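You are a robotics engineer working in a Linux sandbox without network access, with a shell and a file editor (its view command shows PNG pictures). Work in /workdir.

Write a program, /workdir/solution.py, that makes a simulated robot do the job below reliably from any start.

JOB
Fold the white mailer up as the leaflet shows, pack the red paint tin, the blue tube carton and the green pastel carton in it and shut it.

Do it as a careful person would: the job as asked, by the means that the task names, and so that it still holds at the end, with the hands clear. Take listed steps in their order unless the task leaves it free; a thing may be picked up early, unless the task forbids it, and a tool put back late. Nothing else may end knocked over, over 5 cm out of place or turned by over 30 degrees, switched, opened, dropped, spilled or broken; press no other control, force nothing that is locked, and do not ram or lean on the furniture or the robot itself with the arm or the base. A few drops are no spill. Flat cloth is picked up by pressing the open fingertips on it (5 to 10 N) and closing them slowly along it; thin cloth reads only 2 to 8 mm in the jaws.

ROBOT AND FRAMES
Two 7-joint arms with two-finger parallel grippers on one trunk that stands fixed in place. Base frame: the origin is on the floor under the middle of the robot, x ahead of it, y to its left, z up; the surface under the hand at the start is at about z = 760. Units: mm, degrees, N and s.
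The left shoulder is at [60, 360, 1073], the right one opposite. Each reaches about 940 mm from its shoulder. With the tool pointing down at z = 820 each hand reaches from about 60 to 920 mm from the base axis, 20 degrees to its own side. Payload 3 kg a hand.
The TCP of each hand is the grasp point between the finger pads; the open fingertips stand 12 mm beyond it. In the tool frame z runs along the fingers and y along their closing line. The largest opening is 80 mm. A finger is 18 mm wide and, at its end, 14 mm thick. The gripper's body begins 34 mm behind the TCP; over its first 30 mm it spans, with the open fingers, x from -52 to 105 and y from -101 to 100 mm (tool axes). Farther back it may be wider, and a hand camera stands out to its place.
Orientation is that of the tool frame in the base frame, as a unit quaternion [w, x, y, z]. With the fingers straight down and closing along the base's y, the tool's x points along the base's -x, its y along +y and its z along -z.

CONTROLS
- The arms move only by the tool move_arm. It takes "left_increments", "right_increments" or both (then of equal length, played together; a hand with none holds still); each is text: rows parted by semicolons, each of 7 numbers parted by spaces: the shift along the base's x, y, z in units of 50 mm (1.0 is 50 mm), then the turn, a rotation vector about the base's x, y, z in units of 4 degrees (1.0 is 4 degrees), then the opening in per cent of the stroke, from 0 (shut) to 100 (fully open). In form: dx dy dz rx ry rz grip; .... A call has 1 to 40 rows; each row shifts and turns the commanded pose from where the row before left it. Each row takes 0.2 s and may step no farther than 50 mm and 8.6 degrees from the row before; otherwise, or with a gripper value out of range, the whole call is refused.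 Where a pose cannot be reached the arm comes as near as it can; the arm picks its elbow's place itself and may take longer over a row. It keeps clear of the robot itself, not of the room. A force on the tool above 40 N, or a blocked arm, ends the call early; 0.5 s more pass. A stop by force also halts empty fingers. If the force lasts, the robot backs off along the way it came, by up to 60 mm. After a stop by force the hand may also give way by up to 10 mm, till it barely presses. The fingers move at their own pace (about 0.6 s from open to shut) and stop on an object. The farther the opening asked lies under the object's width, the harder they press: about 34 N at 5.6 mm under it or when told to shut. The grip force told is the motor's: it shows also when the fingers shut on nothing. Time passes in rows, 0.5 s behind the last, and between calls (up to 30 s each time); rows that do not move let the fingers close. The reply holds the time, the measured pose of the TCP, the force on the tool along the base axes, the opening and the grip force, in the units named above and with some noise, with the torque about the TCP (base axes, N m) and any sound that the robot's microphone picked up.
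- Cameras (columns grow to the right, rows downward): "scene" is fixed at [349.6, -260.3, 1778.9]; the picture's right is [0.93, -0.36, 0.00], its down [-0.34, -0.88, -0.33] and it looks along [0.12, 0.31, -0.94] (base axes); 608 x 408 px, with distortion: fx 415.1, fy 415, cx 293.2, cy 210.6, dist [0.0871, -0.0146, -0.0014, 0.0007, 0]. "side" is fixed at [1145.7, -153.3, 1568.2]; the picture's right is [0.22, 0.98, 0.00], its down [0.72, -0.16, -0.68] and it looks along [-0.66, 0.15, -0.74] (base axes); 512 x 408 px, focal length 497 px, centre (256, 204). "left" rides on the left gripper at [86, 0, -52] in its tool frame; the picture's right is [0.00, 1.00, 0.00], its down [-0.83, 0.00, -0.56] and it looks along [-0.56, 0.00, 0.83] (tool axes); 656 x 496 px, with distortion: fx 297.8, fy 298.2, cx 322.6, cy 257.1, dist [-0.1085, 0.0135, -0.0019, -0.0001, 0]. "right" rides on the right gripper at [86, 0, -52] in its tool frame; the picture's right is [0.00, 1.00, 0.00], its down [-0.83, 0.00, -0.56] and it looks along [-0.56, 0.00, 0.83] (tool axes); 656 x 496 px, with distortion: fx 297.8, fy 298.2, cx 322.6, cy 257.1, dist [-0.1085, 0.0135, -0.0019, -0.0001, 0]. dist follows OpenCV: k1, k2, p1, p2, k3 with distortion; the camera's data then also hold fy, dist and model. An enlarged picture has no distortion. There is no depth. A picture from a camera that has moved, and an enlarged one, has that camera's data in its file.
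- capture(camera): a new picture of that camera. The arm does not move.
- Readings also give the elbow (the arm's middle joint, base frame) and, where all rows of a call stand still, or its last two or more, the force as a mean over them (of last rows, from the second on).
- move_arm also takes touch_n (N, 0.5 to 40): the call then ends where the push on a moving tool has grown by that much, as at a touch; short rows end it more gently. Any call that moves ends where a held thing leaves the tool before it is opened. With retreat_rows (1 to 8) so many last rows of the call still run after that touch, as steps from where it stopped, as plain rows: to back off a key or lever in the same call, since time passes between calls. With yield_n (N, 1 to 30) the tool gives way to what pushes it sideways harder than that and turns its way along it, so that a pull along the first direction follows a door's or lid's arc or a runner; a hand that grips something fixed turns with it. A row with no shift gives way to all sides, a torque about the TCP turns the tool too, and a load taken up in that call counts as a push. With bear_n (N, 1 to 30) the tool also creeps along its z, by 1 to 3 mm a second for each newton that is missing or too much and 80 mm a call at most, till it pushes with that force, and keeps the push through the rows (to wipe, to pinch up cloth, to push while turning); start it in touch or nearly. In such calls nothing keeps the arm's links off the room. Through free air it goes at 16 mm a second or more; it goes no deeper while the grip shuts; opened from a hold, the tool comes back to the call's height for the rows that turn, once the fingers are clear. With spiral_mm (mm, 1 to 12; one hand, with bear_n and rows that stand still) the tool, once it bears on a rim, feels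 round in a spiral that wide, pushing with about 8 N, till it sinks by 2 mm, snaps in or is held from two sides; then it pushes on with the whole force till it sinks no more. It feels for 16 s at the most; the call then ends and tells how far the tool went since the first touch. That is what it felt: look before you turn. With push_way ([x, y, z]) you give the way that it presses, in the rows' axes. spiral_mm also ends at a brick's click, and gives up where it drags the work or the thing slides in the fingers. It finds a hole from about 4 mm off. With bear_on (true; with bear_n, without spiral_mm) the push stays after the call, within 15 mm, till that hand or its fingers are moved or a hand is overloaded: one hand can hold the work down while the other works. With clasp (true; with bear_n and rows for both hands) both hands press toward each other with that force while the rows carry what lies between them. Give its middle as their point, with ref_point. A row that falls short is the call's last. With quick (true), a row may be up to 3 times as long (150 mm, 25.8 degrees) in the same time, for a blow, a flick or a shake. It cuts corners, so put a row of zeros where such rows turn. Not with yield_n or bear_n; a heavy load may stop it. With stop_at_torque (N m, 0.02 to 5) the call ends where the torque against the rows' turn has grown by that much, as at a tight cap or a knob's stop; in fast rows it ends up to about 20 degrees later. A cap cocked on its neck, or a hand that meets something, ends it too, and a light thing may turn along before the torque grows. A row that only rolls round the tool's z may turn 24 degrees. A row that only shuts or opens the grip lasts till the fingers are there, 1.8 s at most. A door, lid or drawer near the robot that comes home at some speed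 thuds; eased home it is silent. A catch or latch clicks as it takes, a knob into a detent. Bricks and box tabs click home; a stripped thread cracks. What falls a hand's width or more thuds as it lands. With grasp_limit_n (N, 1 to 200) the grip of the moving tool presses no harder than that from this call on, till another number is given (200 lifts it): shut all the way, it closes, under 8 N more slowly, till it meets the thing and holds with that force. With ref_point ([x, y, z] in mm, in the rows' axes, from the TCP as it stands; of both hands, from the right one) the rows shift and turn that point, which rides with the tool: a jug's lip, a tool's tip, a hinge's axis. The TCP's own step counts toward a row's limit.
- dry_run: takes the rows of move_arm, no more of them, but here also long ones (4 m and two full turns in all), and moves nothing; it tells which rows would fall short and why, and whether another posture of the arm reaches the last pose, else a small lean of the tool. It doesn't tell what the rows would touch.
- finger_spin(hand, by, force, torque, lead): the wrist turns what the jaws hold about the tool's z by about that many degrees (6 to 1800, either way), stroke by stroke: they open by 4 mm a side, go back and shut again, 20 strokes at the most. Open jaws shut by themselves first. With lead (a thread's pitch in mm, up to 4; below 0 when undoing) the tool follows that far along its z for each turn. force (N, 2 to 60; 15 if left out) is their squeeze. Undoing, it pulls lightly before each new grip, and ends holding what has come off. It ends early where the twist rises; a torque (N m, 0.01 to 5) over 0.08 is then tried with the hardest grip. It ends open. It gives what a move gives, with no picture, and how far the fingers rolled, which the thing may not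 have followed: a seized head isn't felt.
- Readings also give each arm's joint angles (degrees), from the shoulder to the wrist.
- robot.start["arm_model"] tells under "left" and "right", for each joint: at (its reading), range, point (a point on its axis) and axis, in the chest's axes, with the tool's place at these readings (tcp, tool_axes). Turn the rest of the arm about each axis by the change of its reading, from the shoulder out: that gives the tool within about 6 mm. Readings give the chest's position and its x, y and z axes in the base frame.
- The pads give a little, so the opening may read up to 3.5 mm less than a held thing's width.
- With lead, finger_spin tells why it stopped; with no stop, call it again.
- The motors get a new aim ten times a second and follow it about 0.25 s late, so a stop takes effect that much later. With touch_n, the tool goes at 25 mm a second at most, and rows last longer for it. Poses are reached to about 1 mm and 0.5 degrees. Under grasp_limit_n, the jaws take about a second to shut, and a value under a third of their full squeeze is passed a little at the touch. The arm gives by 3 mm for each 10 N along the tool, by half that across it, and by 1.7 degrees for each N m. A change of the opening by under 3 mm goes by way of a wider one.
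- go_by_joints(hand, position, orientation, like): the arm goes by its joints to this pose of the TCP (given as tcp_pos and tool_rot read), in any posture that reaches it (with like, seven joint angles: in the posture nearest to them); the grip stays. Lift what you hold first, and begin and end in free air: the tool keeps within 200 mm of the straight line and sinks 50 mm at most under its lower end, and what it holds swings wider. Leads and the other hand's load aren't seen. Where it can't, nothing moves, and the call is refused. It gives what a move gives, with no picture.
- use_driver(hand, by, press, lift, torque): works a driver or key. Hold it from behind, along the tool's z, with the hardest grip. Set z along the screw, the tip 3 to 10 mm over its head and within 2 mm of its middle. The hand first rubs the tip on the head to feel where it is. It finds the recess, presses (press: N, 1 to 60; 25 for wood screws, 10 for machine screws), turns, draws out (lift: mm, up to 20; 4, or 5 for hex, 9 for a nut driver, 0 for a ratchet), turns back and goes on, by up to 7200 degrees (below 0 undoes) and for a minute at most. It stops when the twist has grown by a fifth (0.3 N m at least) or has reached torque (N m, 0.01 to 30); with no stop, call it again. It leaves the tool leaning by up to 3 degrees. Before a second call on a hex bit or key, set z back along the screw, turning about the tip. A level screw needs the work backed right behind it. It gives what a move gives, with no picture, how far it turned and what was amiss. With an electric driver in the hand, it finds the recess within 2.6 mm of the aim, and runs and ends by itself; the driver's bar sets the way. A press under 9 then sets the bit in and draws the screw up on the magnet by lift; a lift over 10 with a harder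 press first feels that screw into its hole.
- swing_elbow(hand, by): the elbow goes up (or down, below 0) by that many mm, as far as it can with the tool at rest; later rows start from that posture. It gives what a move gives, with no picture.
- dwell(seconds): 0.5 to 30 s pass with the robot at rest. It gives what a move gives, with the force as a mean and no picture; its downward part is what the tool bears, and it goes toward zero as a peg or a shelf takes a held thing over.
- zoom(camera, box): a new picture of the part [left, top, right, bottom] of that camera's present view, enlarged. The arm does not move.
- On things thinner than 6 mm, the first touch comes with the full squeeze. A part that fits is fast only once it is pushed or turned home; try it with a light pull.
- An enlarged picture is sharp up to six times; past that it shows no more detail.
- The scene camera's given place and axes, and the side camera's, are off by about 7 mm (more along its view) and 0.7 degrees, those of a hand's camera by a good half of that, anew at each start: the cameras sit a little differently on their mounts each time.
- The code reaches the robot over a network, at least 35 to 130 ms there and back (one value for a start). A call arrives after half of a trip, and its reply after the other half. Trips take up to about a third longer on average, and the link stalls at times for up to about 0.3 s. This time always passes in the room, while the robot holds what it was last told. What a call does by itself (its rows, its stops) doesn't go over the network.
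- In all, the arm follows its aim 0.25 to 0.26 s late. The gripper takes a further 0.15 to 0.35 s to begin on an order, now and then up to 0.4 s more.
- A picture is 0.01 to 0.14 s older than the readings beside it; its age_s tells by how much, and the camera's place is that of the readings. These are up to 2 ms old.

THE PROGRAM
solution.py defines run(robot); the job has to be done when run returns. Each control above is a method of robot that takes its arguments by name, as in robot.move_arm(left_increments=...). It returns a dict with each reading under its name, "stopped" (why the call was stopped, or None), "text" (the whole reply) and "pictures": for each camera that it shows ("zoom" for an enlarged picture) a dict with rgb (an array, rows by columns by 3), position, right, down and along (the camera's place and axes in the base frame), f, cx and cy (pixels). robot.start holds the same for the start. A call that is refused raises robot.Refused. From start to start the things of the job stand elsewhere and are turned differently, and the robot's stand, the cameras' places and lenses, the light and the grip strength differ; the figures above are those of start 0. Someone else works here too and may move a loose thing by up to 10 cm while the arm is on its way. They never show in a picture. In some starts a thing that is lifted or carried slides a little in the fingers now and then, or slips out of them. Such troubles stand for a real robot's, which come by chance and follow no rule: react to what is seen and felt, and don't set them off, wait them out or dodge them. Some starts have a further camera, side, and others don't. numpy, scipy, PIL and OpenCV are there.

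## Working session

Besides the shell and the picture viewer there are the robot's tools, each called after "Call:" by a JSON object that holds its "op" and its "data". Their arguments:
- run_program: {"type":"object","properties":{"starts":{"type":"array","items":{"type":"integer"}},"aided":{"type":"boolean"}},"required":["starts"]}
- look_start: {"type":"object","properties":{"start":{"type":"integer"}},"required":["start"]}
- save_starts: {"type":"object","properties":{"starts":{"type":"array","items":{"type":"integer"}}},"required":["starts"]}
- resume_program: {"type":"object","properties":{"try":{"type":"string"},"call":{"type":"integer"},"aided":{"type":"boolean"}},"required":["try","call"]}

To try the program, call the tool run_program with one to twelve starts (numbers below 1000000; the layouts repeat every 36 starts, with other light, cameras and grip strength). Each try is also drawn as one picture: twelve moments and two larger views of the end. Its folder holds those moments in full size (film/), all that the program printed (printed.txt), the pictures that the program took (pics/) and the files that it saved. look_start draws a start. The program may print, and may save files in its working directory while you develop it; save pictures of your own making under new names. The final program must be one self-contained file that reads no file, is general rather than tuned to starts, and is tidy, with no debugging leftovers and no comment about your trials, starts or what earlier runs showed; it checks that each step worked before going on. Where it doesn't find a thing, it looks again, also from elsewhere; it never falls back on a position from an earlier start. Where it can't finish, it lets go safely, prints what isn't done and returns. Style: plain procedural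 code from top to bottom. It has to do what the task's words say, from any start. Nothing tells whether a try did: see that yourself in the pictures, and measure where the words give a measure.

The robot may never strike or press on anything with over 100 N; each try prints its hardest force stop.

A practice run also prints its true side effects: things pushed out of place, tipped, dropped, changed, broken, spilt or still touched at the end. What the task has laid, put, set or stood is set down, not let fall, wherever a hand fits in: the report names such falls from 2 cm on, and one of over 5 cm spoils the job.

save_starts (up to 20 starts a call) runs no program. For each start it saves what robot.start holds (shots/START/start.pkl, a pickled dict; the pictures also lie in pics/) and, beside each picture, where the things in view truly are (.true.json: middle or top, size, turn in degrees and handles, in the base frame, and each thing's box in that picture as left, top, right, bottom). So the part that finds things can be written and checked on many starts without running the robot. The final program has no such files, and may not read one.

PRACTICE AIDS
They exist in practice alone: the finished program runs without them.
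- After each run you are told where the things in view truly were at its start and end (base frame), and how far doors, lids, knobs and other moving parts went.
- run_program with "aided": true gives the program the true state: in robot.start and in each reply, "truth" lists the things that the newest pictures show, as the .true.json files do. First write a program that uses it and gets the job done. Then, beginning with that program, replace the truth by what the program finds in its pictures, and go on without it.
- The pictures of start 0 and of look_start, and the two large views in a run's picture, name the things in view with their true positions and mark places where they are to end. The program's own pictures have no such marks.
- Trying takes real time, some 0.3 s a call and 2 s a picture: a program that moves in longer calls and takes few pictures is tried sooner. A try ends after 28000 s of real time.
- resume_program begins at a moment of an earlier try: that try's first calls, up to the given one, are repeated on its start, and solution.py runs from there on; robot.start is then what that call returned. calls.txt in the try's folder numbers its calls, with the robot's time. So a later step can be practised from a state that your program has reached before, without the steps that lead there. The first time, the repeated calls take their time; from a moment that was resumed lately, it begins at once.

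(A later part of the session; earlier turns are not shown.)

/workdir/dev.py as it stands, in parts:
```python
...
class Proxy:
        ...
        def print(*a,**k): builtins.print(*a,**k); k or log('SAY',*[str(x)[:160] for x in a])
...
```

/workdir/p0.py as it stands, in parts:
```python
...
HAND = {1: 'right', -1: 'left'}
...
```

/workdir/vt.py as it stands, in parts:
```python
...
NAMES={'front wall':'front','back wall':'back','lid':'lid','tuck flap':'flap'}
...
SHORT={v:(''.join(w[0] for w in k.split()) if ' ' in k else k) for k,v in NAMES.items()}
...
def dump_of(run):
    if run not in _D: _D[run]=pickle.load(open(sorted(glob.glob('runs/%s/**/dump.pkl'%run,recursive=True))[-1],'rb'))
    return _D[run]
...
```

Call:
{"op": "run_program", "data": {"starts": [3,13,16,22,6,28], "aided": true}}

```text
start 3: the program ran to its end; ended at 654 s after 348 calls; force stops 0; side effects: none; picture: runs/035_start3/film.png
truly, at the start (base frame, mm): white mailer middle [639.0, 137.0, 763.0], turned 167.0 degrees; red paint tin middle [583.0, 538.0, 769.0], turned 55.0 degrees; white mailer inside top [638.0, 133.0, 764.0], turned 167.0 degrees; blue tube carton middle [557.0, -331.0, 768.0], turned 46.0 degrees; green pastel carton middle [642.0, -192.0, 768.0], turned 151.0 degrees; white mailer tuck flap middle [583.0, -100.0, 762.0], turned to -0.0 degrees (shut 90.0, open 0.0); white mailer left lid wing middle [697.0, -47.0, 763.0], turned to 0.0 degrees (shut 90.0, open 0.0); white mailer lid middle [601.0, -24.0, 763.0], turned to -0.0 degrees (shut 90.0, open 0.0); white mailer right front ear middle [552.0, 242.0, 762.0], turned to -0.0 degrees (shut 90.0, open 0.0); white mailer right inner wall middle [461.0, 179.0, 762.0], turned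 to 0.1 degrees (shut 90.0, open 0.0); white mailer right lid wing middle [505.0, -2.0, 762.0], turned to 0.1 degrees (shut 90.0, open 0.0); white mailer left back ear middle [726.0, 32.0, 764.0], turned to 0.0 degrees (shut 90.0, open 0.0); white mailer right wall top middle [492.0, 172.0, 762.0], turned to 0.1 degrees (shut 90.0, open 0.0); white mailer back wall middle [620.0, 56.0, 763.0], turned to -0.0 degrees (shut 90.0, open 0.0); white mailer right outer wall middle [524.0, 164.0, 762.0], turned to 0.2 degrees (shut 90.0, open 0.0); watercolour set lid middle [835.0, -275.0, 779.0], turned to -0.0 degrees (shut 0.0, open 184.0)
truly, at the end (base frame, mm): white mailer middle [597.0, 76.0, 761.0], turned -88.0 degrees; red paint tin middle [583.0, 538.0, 769.0], turned 55.0 degrees; white mailer inside top [601.0, 76.0, 763.0], turned -88.0 degrees; blue tube carton middle [555.0, -400.0, 768.0], turned -1.0 degrees; green pastel carton middle [644.0, -479.0, 768.0], turned 180.0 degrees; white mailer left wall top middle [593.0, 201.0, 811.0], turned to 39.2 degrees (shut 90.0, open 0.0); white mailer left inner wall middle [594.0, 174.0, 825.0], turned to 67.9 degrees (shut 90.0, open 0.0); white mailer left lid wing middle [661.0, 177.0, 873.0], turned to -0.2 degrees (shut 90.0, open 0.0); white mailer right lid wing middle [668.0, -20.0, 873.0], turned to -0.6 degrees (shut 90.0, open 0.0); white mailer right inner wall middle [604.0, -107.0, 762.0], turned to 0.1 degrees (shut 90.0, open 0.0); white mailer right wall top middle [603.0, -75.0, 762.0], turned to 0.4 degrees (shut 90.0, open 0.0); white mailer right front ear middle [564.0, -11.0, 794.0], turned to 89.1 degrees (shut 90.0, open 0.0); white mailer left outer wall middle [593.0, 183.0, 785.0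], turned to 50.9 degrees (shut 90.0, open 0.0); white mailer left front ear middle [558.0, 159.0, 794.0], turned to 89.3 degrees (shut 90.0, open 0.0); white mailer right outer wall middle [601.0, -42.0, 762.0], turned to 0.0 degrees (shut 90.0, open 0.0); white mailer right back ear middle [635.0, -9.0, 793.0], turned to 88.3 degrees (shut 90.0, open 0.0)
truly, parts that move: white mailer tuck flap turns from 90 (shut) to 0 (open) degrees: -0 at the start, -1.9 to 4.7 on the way, 1.5 at the end; white mailer left lid wing turns from 90 (shut) to 0 (open) degrees: 0 at the start, -0.2 to 2.4 on the way, -0.2 at the end; white mailer lid turns from 90 (shut) to 0 (open) degrees: -0 at the start, -0.9 to 13.3 on the way, 3.3 at the end; white mailer right front ear turns from 90 (shut) to 0 (open) degrees: -0 at the start, -8.7 to 156 on the way, 89.1 at the end; white mailer right inner wall turns from 90 (shut) to 0 (open) degrees: 0.1 at the start, 0.1 to 0.2 on the way, 0.1 at the end; white mailer right lid wing turns from 90 (shut) to 0 (open) degrees: 0.1 at the start, -0.8 to 0.8 on the way, -0.6 at the end; white mailer left back ear turns from 90 (shut) to 0 (open) degrees: 0 at the start, -11.5 to 153 on the way, 88 at the end; white mailer right wall top turns from 90 (shut) to 0 (open) degrees: 0.1 at the start, 0.1 to 0.5 on the way, 0.4 at the end
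Trying to roll the side wall in: the finger has missed the card's edge
Trying to roll the side wall in: the finger has missed the card's edge
Stopped: could not roll the side wall in. Not done: fold the mailer up, pack it, shut it.

start 13: the program ran to its end; ended at 329 s after 200 calls; force stops 2, the hardest at 49 N; side effects: none; picture: runs/035_start13/film.png
truly, at the start (base frame, mm): white mailer middle [730.0, -18.0, 763.0], turned 100.0 degrees; red paint tin middle [555.0, 280.0, 769.0], turned -167.0 degrees; white mailer inside top [726.0, -19.0, 765.0], turned 100.0 degrees; blue tube carton middle [652.0, -274.0, 768.0], turned 170.0 degrees; green pastel carton middle [707.0, -358.0, 768.0], turned -3.0 degrees; white mailer left lid wing middle [583.0, -144.0, 762.0], turned to -0.0 degrees (shut 90.0, open 0.0); white mailer right lid wing middle [550.0, 51.0, 762.0], turned to -0.0 degrees (shut 90.0, open 0.0); white mailer left inner wall middle [761.0, -199.0, 764.0], turned to -0.0 degrees (shut 90.0, open 0.0); white mailer left back ear middle [668.0, -139.0, 763.0], turned to 0.0 degrees (shut 90.0, open 0.0); white mailer right back ear middle [631.0, 75.0, 762.0], turned to -0.0 degrees (shut 90.0, open 0.0); empty half pan middle [845.0, -485.0, 767.0], turned -108.0 degrees; white mailer left wall top middle [756.0, -167.0, 763.0], turned to -0.0 degrees (shut 90.0, open 0.0); white mailer lid middle [567.0, -46.0, 762.0], turned to 0.2 degrees (shut 90.0, open 0.0); white mailer tuck flap middle [490.0, -60.0, 762.0], turned to 0.0 degrees (shut 90.0, open 0.0); watercolour set lid middle [885.0, -375.0, 779.0], turned to -0.0 degrees (shut 0.0, open 184.0); white mailer left outer wall middle [750.0, -134.0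, 763.0], turned to 0.0 degrees (shut 90.0, open 0.0)
truly, at the end (base frame, mm): white mailer middle [493.0, 46.0, 762.0], turned -119.0 degrees; red paint tin middle [545.0, 481.0, 769.0], turned -180.0 degrees; white mailer inside top [496.0, 44.0, 764.0], turned -119.0 degrees; blue tube carton middle [574.0, -398.0, 768.0], turned -179.0 degrees; green pastel carton middle [698.0, -400.0, 768.0], turned 0.0 degrees; white mailer left inner wall middle [582.0, 206.0, 763.0], turned to 0.9 degrees (shut 90.0, open 0.0); white mailer left wall top middle [566.0, 178.0, 762.0], turned to 0.9 degrees (shut 90.0, open 0.0); white mailer left front ear middle [474.0, 181.0, 762.0], turned to -0.0 degrees (shut 90.0, open 0.0); white mailer left outer wall middle [550.0, 149.0, 762.0], turned to -0.2 degrees (shut 90.0, open 0.0); white mailer right lid wing middle [590.0, -121.0, 762.0], turned to 0.2 degrees (shut 90.0, open 0.0); white mailer right back ear middle [512.0, -89.0, 763.0], turned to 0.8 degrees (shut 90.0, open 0.0); white mailer left back ear middle [617.0, 101.0, 763.0], turned to 1.1 degrees (shut 90.0, open 0.0); white mailer right inner wall middle [404.0, -114.0, 754.0], turned to -1.4 degrees (shut 90.0, open 0.0); white mailer front wall middle [420.0, 86.0, 762.0], turned to 0.8 degrees (shut 90.0, open 0.0); white mailer right wall top middle [420.0, -86.0, 760.0], turned to -7.6 degrees (shut 90.0, open 0.0); white mailer right outer wall middle [435.0, -57.0, 762.0], turned to -1.5 degrees (shut 90.0, open 0.0)
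truly, parts that move: white mailer left lid wing turns from 90 (shut) to 0 (open) degrees: -0 at the start, -0 to 7 on the way, 1.2 at the end; white mailer right lid wing turns from 90 (shut) to 0 (open) degrees: -0 at the start, -0.5 to 0.9 on the way, 0.2 at the end; white mailer left inner wall turns from 90 (shut) to 0 (open) degrees: -0 at the start, -0 to 1.6 on the way, 0.9 at the end; white mailer left back ear turns from 90 (shut) to 0 (open) degrees: 0 at the start, 0 to 2.4 on the way, 1.1 at the end; white mailer right back ear turns from 90 (shut) to 0 (open) degrees: -0 at the start, -0 to 0.9 on the way, 0.8 at the end; white mailer left wall top turns from 90 (shut) to 0 (open) degrees: -0 at the start, -0.2 to 1.1 on the way, 0.9 at the end; white mailer lid turns from 90 (shut) to 0 (open) degrees: 0.2 at the start, -0.8 to 1.9 on the way, -0.1 at the end; white mailer tuck flap turns from 90 (shut) to 0 (open) degrees: 0 at the start, -1.7 to 1.1 on the way, -0.1 at the end
Trying to bring the blank to the edge: stopped in row 2 (right hand): the force on the tool passed its limit at 45 N (the readings are from after the stop); the commanded pose is now the measured one
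Trying to bring the blank to the edge: stopped in row 21 (right hand): the force on the tool passed its limit at 49 N (the readings are from after the stop); the commanded pose is now the measured one
Stopped: could not bring the blank to the edge. Not done: fold the mailer up, pack it, shut it.

start 16: the program ran to its end; ended at 279 s after 159 calls; force stops 3, the hardest at 44 N; side effects: none; picture: runs/035_start16/film.png
truly, at the start (base frame, mm): white mailer middle [546.0, 57.0, 763.0], turned -31.0 degrees; red paint tin middle [416.0, 517.0, 769.0], turned -173.0 degrees; white mailer inside top [548.0, 61.0, 764.0], turned -31.0 degrees; blue tube carton middle [552.0, -134.0, 768.0], turned -24.0 degrees; green pastel carton middle [426.0, -140.0, 768.0], turned 103.0 degrees; white mailer left lid wing middle [548.0, 250.0, 763.0], turned to -0.0 degrees (shut 90.0, open 0.0); white mailer left back ear middle [496.0, 184.0, 763.0], turned to 0.0 degrees (shut 90.0, open 0.0); white mailer tuck flap middle [673.0, 265.0, 764.0], turned to -0.0 degrees (shut 90.0, open 0.0); white mailer lid middle [632.0, 199.0, 764.0], turned to -0.0 degrees (shut 90.0, open 0.0); white mailer right front ear middle [596.0, -69.0, 763.0], turned to 0.0 degrees (shut 90.0, open 0.0); watercolour set lid middle [734.0, -275.0, 779.0], turned to -0.0 degrees (shut 0.0, open 184.0); white mailer back wall middle [589.0, 129.0, 763.0], turned to -0.0 degrees (shut 90.0, open 0.0); white mailer left wall top middle [417.0, 136.0, 762.0], turned to 0.0 degrees (shut 90.0, open 0.0); white mailer left inner wall middle [389.0, 153.0, 762.0], turned to 0.0 degrees (shut 90.0, open 0.0); white mailer left outer wall middle [445.0, 119.0, 762.0],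 turned to 0.1 degrees (shut 90.0, open 0.0); pocket watercolour set middle [735.0, -275.0, 768.0], turned -86.0 degrees
truly, at the end (base frame, mm): white mailer middle [432.0, -5.0, 761.0], turned -91.0 degrees; red paint tin middle [416.0, 517.0, 769.0], turned -173.0 degrees; white mailer inside top [436.0, -6.0, 763.0], turned -91.0 degrees; blue tube carton middle [547.0, -399.0, 768.0], turned 0.0 degrees; green pastel carton middle [425.0, -399.0, 768.0], turned 0.0 degrees; white mailer left inner wall middle [435.0, 178.0, 762.0], turned to 0.1 degrees (shut 90.0, open 0.0); white mailer right inner wall middle [428.0, -189.0, 762.0], turned to 0.1 degrees (shut 90.0, open 0.0); white mailer right back ear middle [512.0, -116.0, 762.0], turned to 0.2 degrees (shut 90.0, open 0.0); white mailer right wall top middle [429.0, -156.0, 762.0], turned to 0.4 degrees (shut 90.0, open 0.0); white mailer left wall top middle [435.0, 145.0, 762.0], turned to -0.1 degrees (shut 90.0, open 0.0); white mailer left back ear middle [516.0, 102.0, 762.0], turned to 1.0 degrees (shut 90.0, open 0.0); white mailer right lid wing middle [596.0, -107.0, 763.0], turned to 0.2 degrees (shut 90.0, open 0.0); white mailer right outer wall middle [429.0, -123.0, 761.0], turned to 0.0 degrees (shut 90.0, open 0.0); white mailer left lid wing middle [600.0, 90.0, 763.0], turned to 0.1 degrees (shut 90.0, open 0.0); white mailer left outer wall middle [434.0, 112.0, 762.0], turned to 0.1 degrees (shut 90.0, open 0.0); watercolour set lid middle [734.0, -275.0, 779.0], turned to -0.0 degrees (shut 0.0, open 184.0)
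truly, parts that move: white mailer left lid wing turns from 90 (shut) to 0 (open) degrees: -0 at the start, -0.6 to 0.1 on the way, 0.1 at the end; white mailer left back ear turns from 90 (shut) to 0 (open) degrees: 0 at the start, 0 to 1.1 on the way, 1 at the end; white mailer tuck flap turns from 90 (shut) to 0 (open) degrees: -0 at the start, -0 to 0.1 on the way, 0.1 at the end; white mailer lid turns from 90 (shut) to 0 (open) degrees: -0 at the start, -0 to 1.4 on the way, 0.9 at the end; white mailer right front ear turns from 90 (shut) to 0 (open) degrees: 0 at the start, 0 to 0 on the way, -0 at the end; watercolour set lid turns from 0 (shut) to 184 (open) degrees: -0 at the start, -0 to -0 on the way, -0 at the end; white mailer back wall turns from 90 (shut) to 0 (open) degrees: -0 at the start, -0.5 to 1.5 on the way, 0.5 at the end; white mailer left wall top turns from 90 (shut) to 0 (open) degrees: 0 at the start, -0.1 to 0.1 on the way, -0.1 at the end
Trying to fold the front wall: stopped in row 7 (left hand): the force on the tool passed its limit at 40 N (the readings are from after the stop); the commanded pose is now the measured one
Trying to fold the front wall: stopped in row 5 (left hand): the force on the tool passed its limit at 44 N (the readings are from after the stop); the commanded pose is now the measured one
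Trying to fold the front wall: stopped in row 5 (left hand): the force on the tool passed its limit at 40 N (the readings are from after the stop); the commanded pose is now the measured one
Stopped: could not fold the front wall. Not done: fold the mailer up, pack it, shut it.

start 22: the program ran to its end; ended at 656 s after 336 calls; force stops 0; side effects: none; picture: runs/035_start22/film.png
truly, at the start (base frame, mm): white mailer middle [541.0, 84.0, 762.0], turned -102.0 degrees; red paint tin middle [608.0, 398.0, 769.0], turned -53.0 degrees; white mailer inside top [545.0, 83.0, 764.0], turned -102.0 degrees; blue tube carton middle [503.0, -311.0, 768.0], turned -47.0 degrees; green pastel carton middle [633.0, -176.0, 768.0], turned 174.0 degrees; white mailer right inner wall middle [502.0, -95.0, 762.0], turned to -0.0 degrees (shut 90.0, open 0.0); white mailer right back ear middle [598.0, -39.0, 763.0], turned to -0.0 degrees (shut 90.0, open 0.0); white mailer right lid wing middle [682.0, -47.0, 763.0], turned to 0.0 degrees (shut 90.0, open 0.0); white mailer right wall top middle [509.0, -63.0, 762.0], turned to -0.0 degrees (shut 90.0, open 0.0); watercolour set lid middle [834.0, -275.0, 779.0], turned to -0.0 degrees (shut 0.0, open 184.0); pocket watercolour set middle [835.0, -275.0, 768.0], turned -86.0 degrees; white mailer right outer wall middle [516.0, -31.0, 762.0], turned to -0.0 degrees (shut 90.0, open 0.0); white mailer left inner wall middle [580.0, 263.0, 763.0], turned to -0.0 degrees (shut 90.0, open 0.0); white mailer left wall top middle [573.0, 232.0, 763.0], turned to -0.0 degrees (shut 90.0, open 0.0); white mailer left front ear middle [484.0, 208.0, 762.0], turned to -0.0 degrees (shut 90.0, open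 0.0); empty half pan middle [795.0, -385.0, 767.0], turned -108.0 degrees
truly, at the end (base frame, mm): white mailer middle [598.0, 78.0, 761.0], turned -88.0 degrees; red paint tin middle [610.0, 479.0, 769.0], turned 0.0 degrees; white mailer inside top [602.0, 78.0, 763.0], turned -88.0 degrees; blue tube carton middle [493.0, -401.0, 768.0], turned 0.0 degrees; green pastel carton middle [642.0, -400.0, 768.0], turned -180.0 degrees; white mailer left wall top middle [594.0, 203.0, 811.0], turned to 39.9 degrees (shut 90.0, open 0.0); white mailer left inner wall middle [595.0, 176.0, 825.0], turned to 67.8 degrees (shut 90.0, open 0.0); white mailer left lid wing middle [663.0, 179.0, 872.0], turned to 0.5 degrees (shut 90.0, open 0.0); white mailer right lid wing middle [670.0, -19.0, 872.0], turned to -0.0 degrees (shut 90.0, open 0.0); white mailer right inner wall middle [605.0, -105.0, 762.0], turned to 0.0 degrees (shut 90.0, open 0.0); white mailer right wall top middle [604.0, -73.0, 762.0], turned to 0.3 degrees (shut 90.0, open 0.0); white mailer right front ear middle [565.0, -9.0, 794.0], turned to 88.9 degrees (shut 90.0, open 0.0); white mailer left outer wall middle [595.0, 185.0, 785.0], turned to 51.0 degrees (shut 90.0, open 0.0); white mailer left front ear middle [559.0, 161.0, 794.0], turned to 89.3 degrees (shut 90.0, open 0.0); white mailer right outer wall middle [603.0, -40.0, 762.0], turned to 0.0 degrees (shut 90.0, open 0.0); white mailer left back ear middle [631.0, 165.0, 793.0], turned to 88.0 degrees (shut 90.0, open 0.0)
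truly, parts that move: white mailer right inner wall turns from 90 (shut) to 0 (open) degrees: -0 at the start, -0 to 0.2 on the way, 0 at the end; white mailer right back ear turns from 90 (shut) to 0 (open) degrees: -0 at the start, -1.3 to 158.4 on the way, 89.7 at the end; white mailer right lid wing turns from 90 (shut) to 0 (open) degrees: 0 at the start, 0 to 0 on the way, -0 at the end; white mailer right wall top turns from 90 (shut) to 0 (open) degrees: -0 at the start, -0.1 to 0.5 on the way, 0.3 at the end; watercolour set lid turns from 0 (shut) to 184 (open) degrees: -0 at the start, -0 to -0 on the way, -0 at the end; white mailer right outer wall turns from 90 (shut) to 0 (open) degrees: -0 at the start, -0 to 0.6 on the way, 0 at the end; white mailer left inner wall turns from 90 (shut) to 0 (open) degrees: -0 at the start, -0 to 117.6 on the way, 67.8 at the end; white mailer left wall top turns from 90 (shut) to 0 (open) degrees: -0 at the start, -0.6 to 72.1 on the way, 39.9 at the end
Trying to roll the side wall in: the finger has missed the card's edge
Trying to roll the side wall in: the finger has missed the card's edge
Stopped: could not roll the side wall in. Not done: fold the mailer up, pack it, shut it.

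start 6: the program ran to its end; ended at 1027 s after 563 calls; force stops 0; side effects: none; picture: runs/035_start6/film.png
truly, at the start (base frame, mm): white mailer middle [576.0, -128.0, 762.0], turned -113.0 degrees; red paint tin middle [617.0, 225.0, 769.0], turned 160.0 degrees; white mailer inside top [580.0, -129.0, 764.0], turned -113.0 degrees; blue tube carton middle [648.0, -376.0, 768.0], turned 116.0 degrees; green pastel carton middle [635.0, -499.0, 768.0], turned 14.0 degrees; white mailer right inner wall middle [504.0, -296.0, 762.0], turned to 0.0 degrees (shut 90.0, open 0.0); white mailer right wall top middle [516.0, -266.0, 762.0], turned to 0.0 degrees (shut 90.0, open 0.0); white mailer right outer wall middle [529.0, -236.0, 762.0], turned to -0.1 degrees (shut 90.0, open 0.0); white mailer right back ear middle [609.0, -260.0, 763.0], turned to -0.0 degrees (shut 90.0, open 0.0); white mailer right front ear middle [458.0, -195.0, 761.0], turned to -0.0 degrees (shut 90.0, open 0.0); white mailer left inner wall middle [648.0, 40.0, 763.0], turned to -0.0 degrees (shut 90.0, open 0.0); white mailer left wall top middle [635.0, 11.0, 763.0], turned to -0.0 degrees (shut 90.0, open 0.0); white mailer left outer wall middle [622.0, -19.0, 762.0], turned to -0.0 degrees (shut 90.0, open 0.0); white mailer right lid wing middle [690.0, -284.0, 763.0], turned to -0.0 degrees (shut 90.0, open 0.0); white mailer left front ear middle [543.0, 4.0, 762.0], turned to -0.0 degrees (shut 90.0, open 0.0); white mailer left back ear middle [694.0, -60.0, 763.0], turned to 0.0 degrees (shut 90.0, open 0.0)
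truly, at the end (base frame, mm): white mailer middle [588.0, 80.0, 761.0], turned -93.0 degrees; red paint tin middle [599.0, 79.0, 772.0], turned 87.0 degrees; white mailer inside top [592.0, 80.0, 763.0], turned -93.0 degrees; blue tube carton middle [599.0, 78.0, 789.0], turned -94.0 degrees; green pastel carton middle [600.0, 79.0, 806.0], turned 86.0 degrees; white mailer right wall top middle [584.0, -5.0, 821.0], turned to 87.1 degrees (shut 90.0, open 0.0); white mailer left wall top middle [592.0, 165.0, 821.0], turned to 81.1 degrees (shut 90.0, open 0.0); white mailer right outer wall middle [584.0, -9.0, 791.0], turned to 89.5 degrees (shut 90.0, open 0.0); white mailer left front ear middle [561.0, 166.0, 790.0], turned to 89.5 degrees (shut 90.0, open 0.0); white mailer right front ear middle [553.0, -4.0, 790.0], turned to 89.5 degrees (shut 90.0, open 0.0); white mailer left outer wall middle [592.0, 168.0, 791.0], turned to 89.6 degrees (shut 90.0, open 0.0); white mailer right inner wall middle [584.0, -2.0, 792.0], turned to 92.2 degrees (shut 90.0, open 0.0); white mailer right lid wing middle [585.0, 4.0, 797.0], turned to 93.1 degrees (shut 90.0, open 0.0); white mailer left inner wall middle [592.0, 161.0, 793.0], turned to 98.1 degrees (shut 90.0, open 0.0); white mailer left lid wing middle [592.0, 157.0, 797.0], turned to 90.1 degrees (shut 90.0, open 0.0); white mailer right back ear middle [613.0, -7.0, 789.0], turned to 89.5 degrees (shut 90.0, open 0.0)
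truly, parts that move: white mailer right inner wall turns from 90 (shut) to 0 (open) degrees: 0 at the start, 0 to 110.5 on the way, 92.2 at the end; white mailer right wall top turns from 90 (shut) to 0 (open) degrees: 0 at the start, -0.1 to 88.9 on the way, 87.1 at the end; white mailer right outer wall turns from 90 (shut) to 0 (open) degrees: -0.1 at the start, -0.1 to 90.5 on the way, 89.5 at the end; white mailer right back ear turns from 90 (shut) to 0 (open) degrees: -0 at the start, -1.2 to 155.8 on the way, 89.5 at the end; white mailer right front ear turns from 90 (shut) to 0 (open) degrees: -0 at the start, -7 to 157.9 on the way, 89.5 at the end; white mailer left inner wall turns from 90 (shut) to 0 (open) degrees: -0 at the start, -0 to 111.8 on the way, 98.1 at the end; white mailer left wall top turns from 90 (shut) to 0 (open) degrees: -0 at the start, -0.7 to 81.3 on the way, 81.1 at the end; white mailer left outer wall turns from 90 (shut) to 0 (open) degrees: -0 at the start, -1 to 90.4 on the way, 89.6 at the end
Packing the blue tube carton: what the hand held slipped out
Packing the blue tube carton: what the hand held slipped out
Packing the blue tube carton: what the hand held slipped out
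The mailer is folded, packed and shut.

start 28: the program ran to its end; ended at 717 s after 376 calls; force stops 0; side effects: none; picture: runs/035_start28/film.png
truly, at the start (base frame, mm): white mailer middle [595.0, 13.0, 763.0], turned 47.0 degrees; red paint tin middle [583.0, 303.0, 769.0], turned -57.0 degrees; white mailer inside top [592.0, 16.0, 764.0], turned 47.0 degrees; blue tube carton middle [517.0, -254.0, 768.0], turned 87.0 degrees; green pastel carton middle [620.0, -414.0, 768.0], turned 124.0 degrees; white mailer right back ear middle [608.0, 149.0, 763.0], turned to -0.0 degrees (shut 90.0, open 0.0); white mailer right lid wing middle [539.0, 198.0, 763.0], turned to -0.0 degrees (shut 90.0, open 0.0); white mailer right inner wall middle [719.0, 148.0, 764.0], turned to -0.0 degrees (shut 90.0, open 0.0); white mailer right wall top middle [697.0, 124.0, 764.0], turned to -0.0 degrees (shut 90.0, open 0.0); white mailer right outer wall middle [675.0, 100.0, 764.0], turned to -0.0 degrees (shut 90.0, open 0.0); watercolour set lid middle [784.0, -425.0, 779.0], turned to -0.0 degrees (shut 0.0, open 184.0); white mailer back wall middle [533.0, 70.0, 763.0], turned to 0.0 degrees (shut 90.0, open 0.0); white mailer lid middle [473.0, 125.0, 762.0], turned to 0.1 degrees (shut 90.0, open 0.0); pocket watercolour set middle [785.0, -425.0, 768.0], turned -86.0 degrees; white mailer right front ear middle [729.0, 37.0, 764.0], turned to -0.0 degrees (shut 90.0, open 0.0); white mailer tuck flap middle [416.0, 178.0, 762.0], turned to 0.0 degrees (shut 90.0, open 0.0)
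truly, at the end (base frame, mm): white mailer middle [593.0, 79.0, 761.0], turned -89.0 degrees; red paint tin middle [596.0, 483.0, 769.0], turned -1.0 degrees; white mailer inside top [597.0, 79.0, 763.0], turned -89.0 degrees; blue tube carton middle [506.0, -399.0, 768.0], turned -1.0 degrees; green pastel carton middle [620.0, -414.0, 768.0], turned 124.0 degrees; white mailer left lid wing middle [643.0, 178.0, 873.0], turned to 0.4 degrees (shut 90.0, open 0.0); white mailer right lid wing middle [647.0, -19.0, 873.0], turned to 1.0 degrees (shut 90.0, open 0.0); white mailer right inner wall middle [597.0, -105.0, 762.0], turned to 0.1 degrees (shut 90.0, open 0.0); white mailer left wall top middle [591.0, 164.0, 822.0], turned to 72.3 degrees (shut 90.0, open 0.0); white mailer right wall top middle [596.0, -72.0, 762.0], turned to 0.3 degrees (shut 90.0, open 0.0); white mailer right front ear middle [561.0, -8.0, 793.0], turned to 87.5 degrees (shut 90.0, open 0.0); white mailer left front ear middle [557.0, 163.0, 793.0], turned to 89.5 degrees (shut 90.0, open 0.0); white mailer left outer wall middle [591.0, 167.0, 791.0], turned to 89.8 degrees (shut 90.0, open 0.0); white mailer left inner wall middle [591.0, 160.0, 794.0], turned to 106.7 degrees (shut 90.0, open 0.0); white mailer right outer wall middle [596.0, -39.0, 762.0], turned to 0.2 degrees (shut 90.0, open 0.0); white mailer left back ear middle [621.0, 164.0, 789.0], turned to 89.5 degrees (shut 90.0, open 0.0)
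truly, parts that move: white mailer right back ear turns from 90 (shut) to 0 (open) degrees: -0 at the start, -1.2 to 156.9 on the way, 90.2 at the end; white mailer right lid wing turns from 90 (shut) to 0 (open) degrees: -0 at the start, -0 to 4.9 on the way, 1 at the end; white mailer right inner wall turns from 90 (shut) to 0 (open) degrees: -0 at the start, -0 to 2.1 on the way, 0.1 at the end; white mailer right wall top turns from 90 (shut) to 0 (open) degrees: -0 at the start, -0.1 to 1.3 on the way, 0.3 at the end; white mailer right outer wall turns from 90 (shut) to 0 (open) degrees: -0 at the start, -4.1 to 3.2 on the way, 0.2 at the end; watercolour set lid turns from 0 (shut) to 184 (open) degrees: -0 at the start, -0 to -0 on the way, -0 at the end; white mailer back wall turns from 90 (shut) to 0 (open) degrees: 0 at the start, -2.2 to 141.3 on the way, 90.6 at the end; white mailer lid turns from 90 (shut) to 0 (open) degrees: 0.1 at the start, -0.9 to 12.5 on the way, 1.3 at the end
Trying to roll the side wall in: the finger has missed the card's edge
Trying to roll the side wall in: the finger has missed the card's edge
Stopped: could not roll the side wall in. Not done: fold the mailer up, pack it, shut it.
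```

```bash
cd /workdir; ./lg 6 130 40
```

```text
== 035_start13
L16 t17 q0.93 e(0.5 0.0 0.0) 
L75 t113 q0.86 e(0.8 -0.5 0.1) 
L93 t144 q0.90 e(0.9 -0.7 -0.4) 
L111 t176 q0.92 e(1.1 -0.6 -0.1) 
L129 t206 q0.92 e(1.2 -0.8 -0.8) 
L146 t239 q0.15 
L146 t239 q0.92 e(0.5 -0.5 -0.2) 
#152 slide STOP stopped in row 2 (right hand):  45 N (the reading 
SAY Trying to bring the blank to the edge: stopped in row 2 (right hand):  45 N 
L171 t281 q0.91 e(1.5 -0.5 -0.3) rwt=0/-7
#176 slide STOP stopped in row 21 (right hand):  49 N (the readin 
SAY Trying to bring the blank to the edge: stopped in row 21 (right hand):  49 N 
L193 t317 q0.88 e(0.5 0.0 -0.3) rwt=0/-8
SAY Stopped: could not bring the blank to the edge. Not done: fold the mailer up, pack it, shut it.
Trying to bring the blank to the edge: stopped in row 2 (right hand): the force on the tool passed its limit at 45 N (the readings are from after the stop); the commanded pose is now the measured one
Trying to bring the blank to the edge: stopped in row 21 (right hand): the force on the tool passed its limit at 49 N (the readings are from after the stop); the commanded pose is now the measured one
Stopped: could not bring the blank to the edge. Not done: fold the mailer up, pack it, shut it.
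== 035_start16
L16 t18 q0.91 e(0.9 0.4 -0.5) 
L65 t114 q0.95 e(0.0 0.5 0.1) 
L81 t138 q0.95 e(0.9 0.5 -0.6) 
#88 front_wall STOP stopped in row 7 (left hand):  40 N 
SAY Trying to fold the front wall: stopped in row 7 (left hand):  40 N 
L106 t183 q0.94 e(1.3 0.7 -0.4) fw=32/32
#111 front_wall STOP stopped in row 5 (left hand):  44 N 
SAY Trying to fold the front wall: stopped in row 5 (left hand):  44 N 
L129 t225 q0.94 e(0.8 0.6 -0.3) fw=32/32
#134 front_wall STOP stopped in row 5 (left hand):  40 N 
SAY Trying to fold the front wall: stopped in row 5 (left hand):  40 N 
L152 t266 q0.95 e(0.4 -0.0 -0.3) fw=33/32
SAY Stopped: could not fold the front wall. Not done: fold the mailer up, pack it, shut it.
Trying to fold the front wall: stopped in row 7 (left hand): the force on the tool passed its limit at 40 N (the readings are from after the stop); the commanded pose is now the measured one
Trying to fold the front wall: stopped in row 5 (left hand): the force on the tool passed its limit at 44 N (the readings are from after the stop); the commanded pose is now the measured one
Trying to fold the front wall: stopped in row 5 (left hand): the force on the tool passed its limit at 40 N (the readings are from after the stop); the commanded pose is now the measured one
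Stopped: could not fold the front wall. Not done: fold the mailer up, pack it, shut it.
== 035_start22
L16 t18 q0.93 e(0.5 -1.5 -0.3) 
I16 gre q0.86 (1.5 -3.0 1.0)
#42 park STOP stopped in row 5 (right hand): the force on the tool changed by as much as was asked; the  
L75 t119 q0.94 e(0.0 -1.1 0.2) 
L91 t142 q0.95 e(0.5 -1.5 -0.0) 
L111 t183 q0.94 e(0.2 -1.5 -0.0) fw=79/78
L124 t207 q0.88 e(0.0 -2.6 -0.5) 
#138 back_wall STOP stopped in row 8 (right hand): the force on the tool changed by as much as was asked; the  
L152 t277 q0.81 e(-0.9 -2.4 0.0) bw=84/82
L167 t304 q0.79 e(1.2 -1.5 -0.0) 
L197 t366 q0.78 e(1.5 -1.2 -0.2) bw=66/? rfe=97/89 rbe=93/90
L225 t426 q0.76 e(-0.3 -1.3 -0.4) bw=66/? lfe=103/91 lbe=101/90 rfe=97/89
L261 t513 q0.68 e(1.5 -1.4 -0.6) lfe=103/89 lbe=101/87 low=51/52 lwt=88/40 liw=92/68 rfe=97/89
SAY Trying to roll the side wall in: the finger has missed the card's edge
L293 t577 q0.67 e(0.8 -1.4 -0.5) lfe=103/89 lbe=101/88 low=52/51 lwt=88/40 liw=92/68 rfe=97/89
SAY Trying to roll the side wall in: the finger has missed the card's edge
L325 t640 q0.70 e(1.7 -1.7 -0.1) lfe=103/89 lbe=101/88 low=52/51 lwt=88/40 liw=92/68 rfe=97/89
SAY Stopped: could not roll the side wall in. Not done: fold the mailer up, pack it, shut it.
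Trying to roll the side wall in: the finger has missed the card's edge
Trying to roll the side wall in: the finger has missed the card's edge
Stopped: could not roll the side wall in. Not done: fold the mailer up, pack it, shut it.
== 035_start28
L16 t17 q0.94 e(0.6 0.5 0.4) 
L63 t99 q0.94 e(0.7 0.5 -0.1) 
L81 t132 q0.95 e(1.2 0.2 -0.1) 
L99 t162 q0.94 e(1.6 0.3 -0.3) 
L117 t196 q0.95 e(1.5 0.5 -0.1) 
L133 t220 q0.94 e(1.5 0.5 -0.2) 
L152 t258 q0.92 e(0.7 -0.4 -0.2) fw=81/79
L167 t283 q0.94 e(1.4 0.5 0.0) 
#179 back_wall STOP stopped in row 10 (right hand): the force on the tool changed by as much as was asked; the 
L193 t346 q0.83 e(-1.6 0.3 0.0) bw=78/82
L207 t371 q0.77 e(0.0 -0.3 0.5) 
L237 t431 q0.76 e(1.5 -0.1 -0.1) bw=64/? rfe=95/88 rbe=95/91
L265 t490 q0.76 e(1.5 -0.5 -0.1) bw=64/? lfe=92/92 lbe=93/90
L303 t580 q0.73 e(2.8 -0.2 -0.8) low=92/90 lwt=88/75 liw=92/104
SAY Trying to roll the side wall in: the finger has missed the card's edge
L335 t642 q0.69 e(-1.6 0.5 0.8) low=92/90 lwt=88/73 liw=92/106
SAY Trying to roll the side wall in: the finger has missed the card's edge
L367 t704 q0.68 e(-0.6 -0.5 0.7) low=92/90 lwt=88/72 liw=92/107 rfe=95/88
SAY Stopped: could not roll the side wall in. Not done: fold the mailer up, pack it, shut it.
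Trying to roll the side wall in: the finger has missed the card's edge
Trying to roll the side wall in: the finger has missed the card's edge
Stopped: could not roll the side wall in. Not done: fold the mailer up, pack it, shut it.
== 035_start3
L16 t17 q0.94 e(0.5 -0.9 -0.3) 
I16 red q0.89 (3.0 0.5 0.0)
#42 park STOP stopped in row 5 (right hand): the force on the tool changed by as much as was asked; the  
L63 t100 q0.95 e(0.5 -0.9 -0.6) 
L81 t130 q0.94 e(0.2 -1.0 0.0) 
L98 t160 q0.95 e(0.9 -0.5 -0.4) 
L118 t200 q0.93 e(0.0 -0.7 -0.4) fw=80/78
L132 t223 q0.88 e(-0.2 -0.9 -0.4) 
#144 back_wall STOP stopped in row 9 (right hand): the force on the tool changed by as much as was asked; the  
L158 t288 q0.81 e(-1.0 -1.3 0.3) bw=83/83
L173 t314 q0.74 e(-1.4 -0.5 -0.1) 
L203 t373 q0.78 e(0.1 -0.3 -0.1) bw=66/? rfe=99/89 rbe=92/89
L231 t430 q0.78 e(0.5 -0.6 -0.7) bw=66/? lfe=100/91 lbe=95/88 rfe=99/89
L269 t515 q0.66 e(0.3 -0.9 0.2) lfe=100/89 lbe=95/88 low=52/52 lwt=88/39 liw=92/68 rfe=99/89
SAY Trying to roll the side wall in: the finger has missed the card's edge
L303 t578 q0.69 e(1.2 0.1 -0.4) lfe=100/89 low=52/51 lwt=88/39 liw=92/68 rfe=99/89
SAY Trying to roll the side wall in: the finger has missed the card's edge
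L337 t639 q0.70 e(1.2 -0.4 -0.1) lfe=100/89 low=52/51 lwt=88/39 liw=92/68 rfe=99/89
SAY Stopped: could not roll the side wall in. Not done: fold the mailer up, pack it, shut it.
Trying to roll the side wall in: the finger has missed the card's edge
Trying to roll the side wall in: the finger has missed the card's edge
Stopped: could not roll the side wall in. Not done: fold the mailer up, pack it, shut it.
== 035_start6
L16 t17 q0.95 e(-0.8 -1.0 -0.3) 
#30 park STOP stopped in row 5 (right hand): the force on the tool changed by as much as was asked; the  
L63 t100 q0.93 e(-0.5 -0.4 -0.7) 
L80 t123 q0.94 e(-0.5 -1.4 0.2) 
L99 t161 q0.91 e(0.2 -0.7 0.1) fw=79/78
L112 t184 q0.91 e(-1.2 -0.5 0.1) 
#124 back_wall STOP stopped in row 8 (right hand): the force on the tool changed by as much as was asked; the  
L138 t250 q0.83 e(-2.0 -0.6 -0.3) bw=80/82
L154 t277 q0.78 e(-1.3 -1.1 -0.0) 
L184 t336 q0.82 e(-2.6 -1.0 -0.1) bw=60/? rfe=97/91 rbe=94/89
L212 t394 q0.83 e(-2.6 -0.6 -0.5) bw=60/? lfe=98/89 lbe=98/90
L249 t477 q0.71 e(0.8 0.1 -0.4) lfe=98/90 lbe=98/90 low=93/90
L283 t542 q0.69 e(1.6 -0.6 -0.8) lfe=98/90 lbe=98/89 rfe=97/90 row=93/90
L309 t601 q0.69 e(-1.8 -0.2 -0.6) lfe=98/90 lbe=98/90 llw=94/90 rfe=97/90
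L329 t649 q0.70 e(-0.8 -0.2 -0.4) lfe=98/90 lbe=98/90 rfe=97/90 rlw=95/93
L350 t693 q0.77 e(1.7 -0.7 0.2) lid=-54/-54 tf=56/58 lfe=98/90 lbe=98/90 rfe=97/90
#364 pack STOP stopped in row 5 (left hand): the force on the tool changed by as much as was asked; the c 
L379 t738 q0.72 e(1.7 -0.7 0.4) lfe=98/90 lbe=98/90 rfe=97/90
#391 pack STOP stopped in row 21 (right hand): the held thing left the tool
SAY Packing the blue tube carton: what the hand held slipped out
I402 blu q0.00 none
#420 pack STOP stopped in row 8 (right hand): the held thing left the tool
SAY Packing the blue tube carton: what the hand held slipped out
I431 blu q0.00 none
I437 blu q0.57 none
#452 pack STOP stopped in row 11 (right hand): the held thing left the tool
SAY Packing the blue tube carton: what the hand held slipped out
I463 blu q0.00 none
L497 t913 q0.73 e(1.4 -0.7 0.2) lfe=98/90 lbe=98/90 rfe=97/90
L525 t952 q0.71 e(1.0 -0.7 0.2) lfe=98/90 lbe=98/90 rfe=97/90
#545 shut STOP stopped in row 7 (right hand): the held thing left the tool
L560 t1020 q0.76 e(-0.1 -0.2 0.4) lid=127/91 lfe=98/90 lbe=98/90 rfe=97/90
SAY The mailer is folded, packed and shut.
Packing the blue tube carton: what the hand held slipped out
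Packing the blue tube carton: what the hand held slipped out
Packing the blue tube carton: what the hand held slipped out
The mailer is folded, packed and shut.
```

```bash
cd /workdir && python3 dv.py 035_start3 238 258 bw,lbe,lfe,low,lwt,liw p; echo; python3 dv.py 035_start28 272 292 bw,lbe,lfe,low,lwt,liw p; echo;  python3 dv.py 035_start6 219 238 bw,lbe,lfe,low,lwt,liw p
```

```text
238stand_back_wall: 67 - 91 - - - l(33 184 164) F(-1 0 0) w0.0
239stand_back_wall: 84 - 91 - - - l(200 127 196) F(1 0 0) w0.0
240raise_side: 84 - 91 0 -0 0 l(231 1 9) F(0 0 0) w30.0
241meet_edge: 84 - 91 0 -0 0 l(231 1 1) F(0 -1 0) w30.0 STOP
242meet_edge: 84 - 91 0 -0 0 l(225 1 1) F(1 -1 1) w30.0
243meet_edge: 84 - 91 0 -0 0 l(224 1 1) F(3 1 0) w30.2
244raise_side: 83 88 91 5 7 6 l(217 1 14) F(4 1 1) w30.2
245raise_side: - 88 91 28 14 13 l(176 -3 61) F(1 -1 1) w30.2
246raise_side: - 90 91 90 23 15 l(74 -11 94) F(1 -2 1) w0.0
247raise_side: 81 90 91 90 63 62 l(66 -8 38) F(0 1 2) w48.5
248lock_side: 81 89 91 88 73 70 l(72 -9 31) F(-1 0 1) w36.5
249lock_side: 82 90 90 90 68 112 l(84 -8 29) F(-2 0 1) w8.9
250lock_side: 82 90 90 90 70 110 l(84 -7 18) F(1 0 14) w9.4
251lock_side: 82 90 90 90 62 117 l(85 -10 25) F(-6 0 0) w9.0
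252lock_side: 82 90 90 90 70 110 l(85 -8 18) F(-2 -3 20) w9.2
253lock_side: 82 90 90 90 62 118 l(85 -11 24) F(-6 0 0) w8.7
254lock_side: 82 90 90 90 72 108 l(85 -9 18) F(0 -3 24) w9.3
255lock_side: 82 - 89 52 39 68 l(145 -60 104) F(0 0 0) w30.2
256home: 82 - 89 - - 68 l(249 -55 191) F(-1 0 0) w30.2
257home: 82 - 89 - - 68 l(248 -54 188) F(0 0 0) w30.2
258let_go: - - 89 52 39 68 r(202 -113 148) F(0 0 0) w29.8

272stand_back_wall: 66 - 92 - - - l(34 186 164) F(1 0 0) w0.0
273stand_back_wall: 83 - 92 - - - l(197 126 195) F(-1 0 0) w0.0
274raise_side: 83 - 92 0 -0 0 l(233 0 9) F(0 -1 0) w29.9
275meet_edge: 83 - 92 0 -0 0 l(232 -1 0) F(1 0 0) w29.9 STOP
276meet_edge: 83 - 92 0 -0 0 l(225 0 1) F(1 0 0) w29.9
277meet_edge: 83 - 92 0 -0 0 l(225 0 0) F(4 1 0) w30.1
278raise_side: 83 90 92 5 7 6 l(217 -1 15) F(4 1 0) w30.5
279raise_side: - 90 92 27 14 14 l(178 -6 60) F(1 1 0) w30.0
280raise_side: - 91 92 90 25 15 l(74 -11 94) F(1 -2 2) w0.2
281raise_side: 81 91 92 90 62 62 l(66 -9 39) F(0 0 2) w47.9
282lock_side: 81 90 92 89 68 74 l(71 -7 31) F(-1 1 1) w36.6
283lock_side: 82 90 90 90 68 112 l(84 -8 28) F(0 1 0) w8.9
284lock_side: 82 90 90 90 71 109 l(85 -8 18) F(3 0 18) w9.6
285lock_side: 82 90 90 90 62 117 l(85 -10 26) F(-4 0 1) w8.8
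286lock_side: 82 90 90 90 72 109 l(85 -8 18) F(2 -3 20) w9.2
287lock_side: 82 90 90 90 64 116 l(85 -10 23) F(-3 2 1) w8.8
288lock_side: 83 90 90 90 77 103 l(85 -9 17) F(1 -4 24) w9.4
289lock_side: 83 - 90 90 75 104 l(147 -62 106) F(0 0 0) w30.5
290home: 83 - 90 - - 104 l(254 -46 188) F(1 1 0) w30.5
291home: 83 - 90 - - 104 l(253 -46 188) F(0 0 -1) w30.5
292let_go: - - 90 90 75 104 r(202 -111 149) F(1 0 0) w30.0

219stand_back_wall: 67 - 89 - - - l(36 184 165) F(1 1 0) w0.0
220stand_back_wall: 83 - 89 - - - l(200 125 195) F(0 0 0) w0.0
221raise_side: 83 - 89 0 -0 0 l(231 0 7) F(0 -1 0) w30.2
222meet_edge: 83 - 89 0 -0 0 l(231 0 1) F(0 0 0) w30.2 STOP
223meet_edge: 83 - 89 0 -0 0 l(225 1 1) F(4 1 1) w30.1
224meet_edge: 83 - 89 0 -0 0 l(225 1 1) F(4 1 0) w30.1
225raise_side: 83 90 89 4 8 7 l(218 1 15) F(4 2 0) w30.2
226raise_side: - 90 89 28 12 12 l(178 -4 60) F(2 0 0) w30.3
227raise_side: - 90 90 90 24 16 l(74 -10 94) F(2 -1 2) w0.0
228raise_side: 81 90 90 90 63 62 l(65 -9 38) F(0 0 1) w48.2
229lock_side: 82 92 90 90 74 69 l(71 -9 30) F(1 1 2) w34.8
230lock_side: 82 90 90 90 68 112 l(84 -8 27) F(-1 2 4) w8.9
231lock_side: 82 90 90 90 74 106 l(84 -8 18) F(0 -1 15) w9.3
232lock_side: 83 90 90 90 74 106 l(84 -9 25) F(-3 0 0) w9.0
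233lock_side: 83 90 90 90 80 100 l(84 -8 17) F(1 -4 23) w9.4
234lock_side: 83 89 90 90 80 99 l(84 -8 17) F(0 1 2) w14.2
235lock_side: 83 91 90 90 81 98 l(83 -7 16) F(1 -2 16) w14.2
236lock_side: 83 - 90 90 81 98 l(144 -58 111) F(0 0 0) w30.1
237home: 83 - 90 - - 98 l(250 -45 186) F(0 1 0) w30.1
238let_go: - - 90 90 81 98 r(201 -110 148) F(-1 0 0) w29.8
```

```bash
cd /workdir && python3 - <<'E'
from vt import *
for run in ['034_start1','035_start6']+[d.split('/')[-1] for d in sorted(glob.glob('runs/032*'))]:
    try: D=dump_of(run)
    except Exception as e: print(run,e); continue
    o=[]
    for d in D:
        if d['tag'] in('lock_side','stand_back_wall','lock') :
            T={SHORT[NAMES[t['name'][13:]]]:round(t['now']) for t in d.get('truth',[]) if t['name'][13:] in NAMES}
            s=d['hands'][0]; h=HAND[s]; R=Rot.from_quat(np.roll(d[h+'_tool_rot'],-1)).as_matrix()
            o.append('%d%s b%s f%s t%s z%.0f F%.0f%s'%(d['n'],d['tag'][0],T.get('bw','-'),T.get('fw','-'),T.get(h[0]+'wt','-'),d[h+'_tcp_pos'][2]-772,d[h+'_wrist_force'][2],'*'*d.get('heard','').count('click')))
    print(run,' | '.join(o))
E
sed -n 1,60p rr.py; ls rep; ls v/*.pkl snaps 2>/dev/null | head -30
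```

```text
034_start1 223s b87 f90 t- z203 F-0 | 232l b86 f89 t99 z33 F1 | 233l b86 f89 t70 z32 F8 | 234l b86 f89 t82 z21 F12** | 235l b86 f89 t82 z21 F0 | 236l b86 f89 t89 z16 F16 | 237l b86 f89 t88 z108 F0 | 263l b- f89 t99 z30 F1 | 264l b- f88 t70 z29 F8 | 265l b- f88 t82 z17 F14** | 266l b- f88 t82 z17 F-1 | 267l b- f88 t89 z16 F17 | 268l b86 f88 t88 z110 F0
035_start6 219s b67 f89 t- z164 F-0 | 220s b83 f89 t- z195 F0 | 229l b82 f89 t74 z30 F2 | 230l b82 f89 t68 z27 F4 | 231l b82 f88 t74 z18 F15 | 232l b83 f89 t74 z25 F0 | 233l b83 f88 t80 z17 F23** | 234l b83 f88 t80 z17 F2 | 235l b83 f88 t81 z16 F16 | 236l b83 f89 t81 z110 F-0 | 264l b- f89 t89 z30 F1 | 265l b- f89 t70 z28 F5 | 266l b- f89 t82 z17 F13** | 267l b- f89 t81 z18 F0 | 268l b- f89 t88 z16 F14 | 269l b84 f89 t87 z108 F-0
032_start0 
"""stages on the replica"""
import sys,pickle,os; sys.path.insert(0,'/workdir/rep')
import rep
for _f in ['p0.py','p1.py','p2.py','p3.py','dev.py']: exec(compile(open('/workdir/'+_f).read(),_f,'exec'))
D.err=(0,0,0)
def calibrate(views): return True
def table_edge(views): return D.edge
def view_from(x, y, apart, spin, height=340):
    both({s: [(V(x, y - s * apart, TABLE + height), rz(s * spin) @ DOWN, 80), STAY, STAY] for s in HAND}); return []
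def start(name=None,edge=370,**kw):
    R=rep.Robot(edge=edge,mat=1,**kw); D.edge=edge; D.R=R; D.n=0
    if name: sn,g=pickle.load(open('/workdir/rep/%s.pkl'%name,'rb')); R.restore(sn); R.ncall=0; R.start=R.reply(None); G.__dict__.update(g); G.robot=Proxy(R); G.reply=R.start
    return R
def snap(name): pickle.dump((D.R.snap(),{k:v for k,v in G.__dict__.items() if k not in('robot','reply')}),open('/workdir/rep/%s.pkl'%name,'wb'))
def keep(): pickle.dump((D.R.film,place(G.box),mailer_axes()),open('v/film.pkl','wb'))
A370_1.pkl
A370_10.pkl
A370_11.pkl
A370_12.pkl
A370_13.pkl
A370_2.pkl
A370_3.pkl
A370_4.pkl
A370_5.pkl
A370_6.pkl
A370_7.pkl
A370_8.pkl
A370_9.pkl
B.pkl
B315.pkl
B365.pkl
B465.pkl
E.pkl
E1.pkl
E365.pkl
F.pkl
L315.pkl
L365.pkl
L465.pkl
P365.pkl
S1.pkl
S315.pkl
S365.pkl
S465.pkl
arm.py
path315.pkl
path316.pkl
path365.pkl
path465.pkl
path466.pkl
rep.py
v/film.pkl
```

```bash
cd /workdir && ls runs/034_start1 runs/034_start1/* | head -20; f=$(find runs/034_start1 -name "solution*.py" | head -1); [ -n "$f" ] && grep -A8 "def stand_back_wall" $f; python3 dv.py 034_start1 221 224 bw,lid,tf,lbe,rbe p; python3 dv.py 035_start6 160 172 bw,lid,rbe,rfe p; grep -n -i "crease\|set\b\|yield" rep/rep.py | head -20
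```

```text
runs/034_start1/calls.txt
runs/034_start1/dump.pkl
runs/034_start1/film.png
runs/034_start1/log.txt
runs/034_start1/looks.pkl
runs/034_start1/printed.txt
runs/034_start1/solution.py

runs/034_start1:
calls.txt
dump.pkl
film
film.png
log.txt
looks.pkl
pics
printed.txt
solution.py

runs/034_start1/film:
def stand_back_wall(s):
    """Push the sagging back wall upright again, so that its ears lie low enough for the side wall to roll over them."""
    def at(y, z, x=25): return pose(s, (x, y, z), ty=15, at=(0, -9, 0), grip=0)
    move(s, at(135, 205, 200), at(135, 196), at(80, 203), at(33, 202), *[STAY] * 8, at(110, 203), at(110, 203, 200), step=25)
    G.box['back'] = 86


def astride(s, grip, z, x=90.5):
    """The jaws astride a side wall, with the outer one at x."""
221press: 68 6 - 93 96 r(50 -55 39) F(0 -2 5) w2.6
222press: 68 6 - 93 96 r(50 -55 39) F(1 -1 12) w2.6
223stand_back_wall: 87 7 - - 96 l(199 119 203) F(0 0 0) w0.1
224raise_side: 87 7 - - 96 l(231 0 10) F(1 0 0) w30.0
160press: 76 4 - -1 l(57 -54 39) F(-1 -1 9) w2.9
161back_ear: - - -1 -1 r(126 47 30) F(-1 0 0) w79.8
162back_ear: 60 4 153 -0 r(38 46 39) F(0 -2 0) w36.1
163back_ear: 60 4 156 -0 r(38 46 36) F(1 0 1) w36.1
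164back_ear: 64 - 89 -0 r(71 15 37) F(0 -1 0) w50.0
165back_ear: - 4 89 -0 r(81 3 96) F(1 0 0) w50.0
166front_ear: 64 - 89 -0 r(131 -81 20) F(0 1 0) w0.0
167front_ear: 64 - 89 158 r(66 -30 20) F(0 1 0) w0.0
168front_ear: 64 - 89 91 r(111 -38 20) F(0 0 0) w0.0
169front_ear: 64 - 89 91 r(133 -49 100) F(0 0 1) w0.0
170home: 64 4 89 91 r(252 -47 187) F(0 1 0) w0.0
171home: 64 4 89 91 r(252 -46 188) F(1 0 0) w0.0
172let_go: - - - 91 l(200 -111 148) F(1 0 1) w29.9
12:# name: parent, pivot, axis, crease length, polys
72:    <default><geom solref=".004 1" solimp=".99 .999 .0005"/></default><asset>%s</asset><worldbody>
94:        s.film=[]; s.touch={}; s.ncall=0; s.crease(); mujoco.mj_forward(m,d); s.start=s.reply(None)
97:        q,s.d.time,s.H,s.mx,s.rest,s.ncall=copy.deepcopy(st); s.d.qpos[:]=q; s.d.qvel[:]=0; s.crease(); mujoco.mj_forward(s.m,s.d); s.start=s.reply(None)
98:    def crease(s):
111:        m,d=s.m,s.d; s.crease(); e=np.zeros(3); qi=np.zeros(4); qe=np.zeros(4); Hs=list(s.H.values())
```

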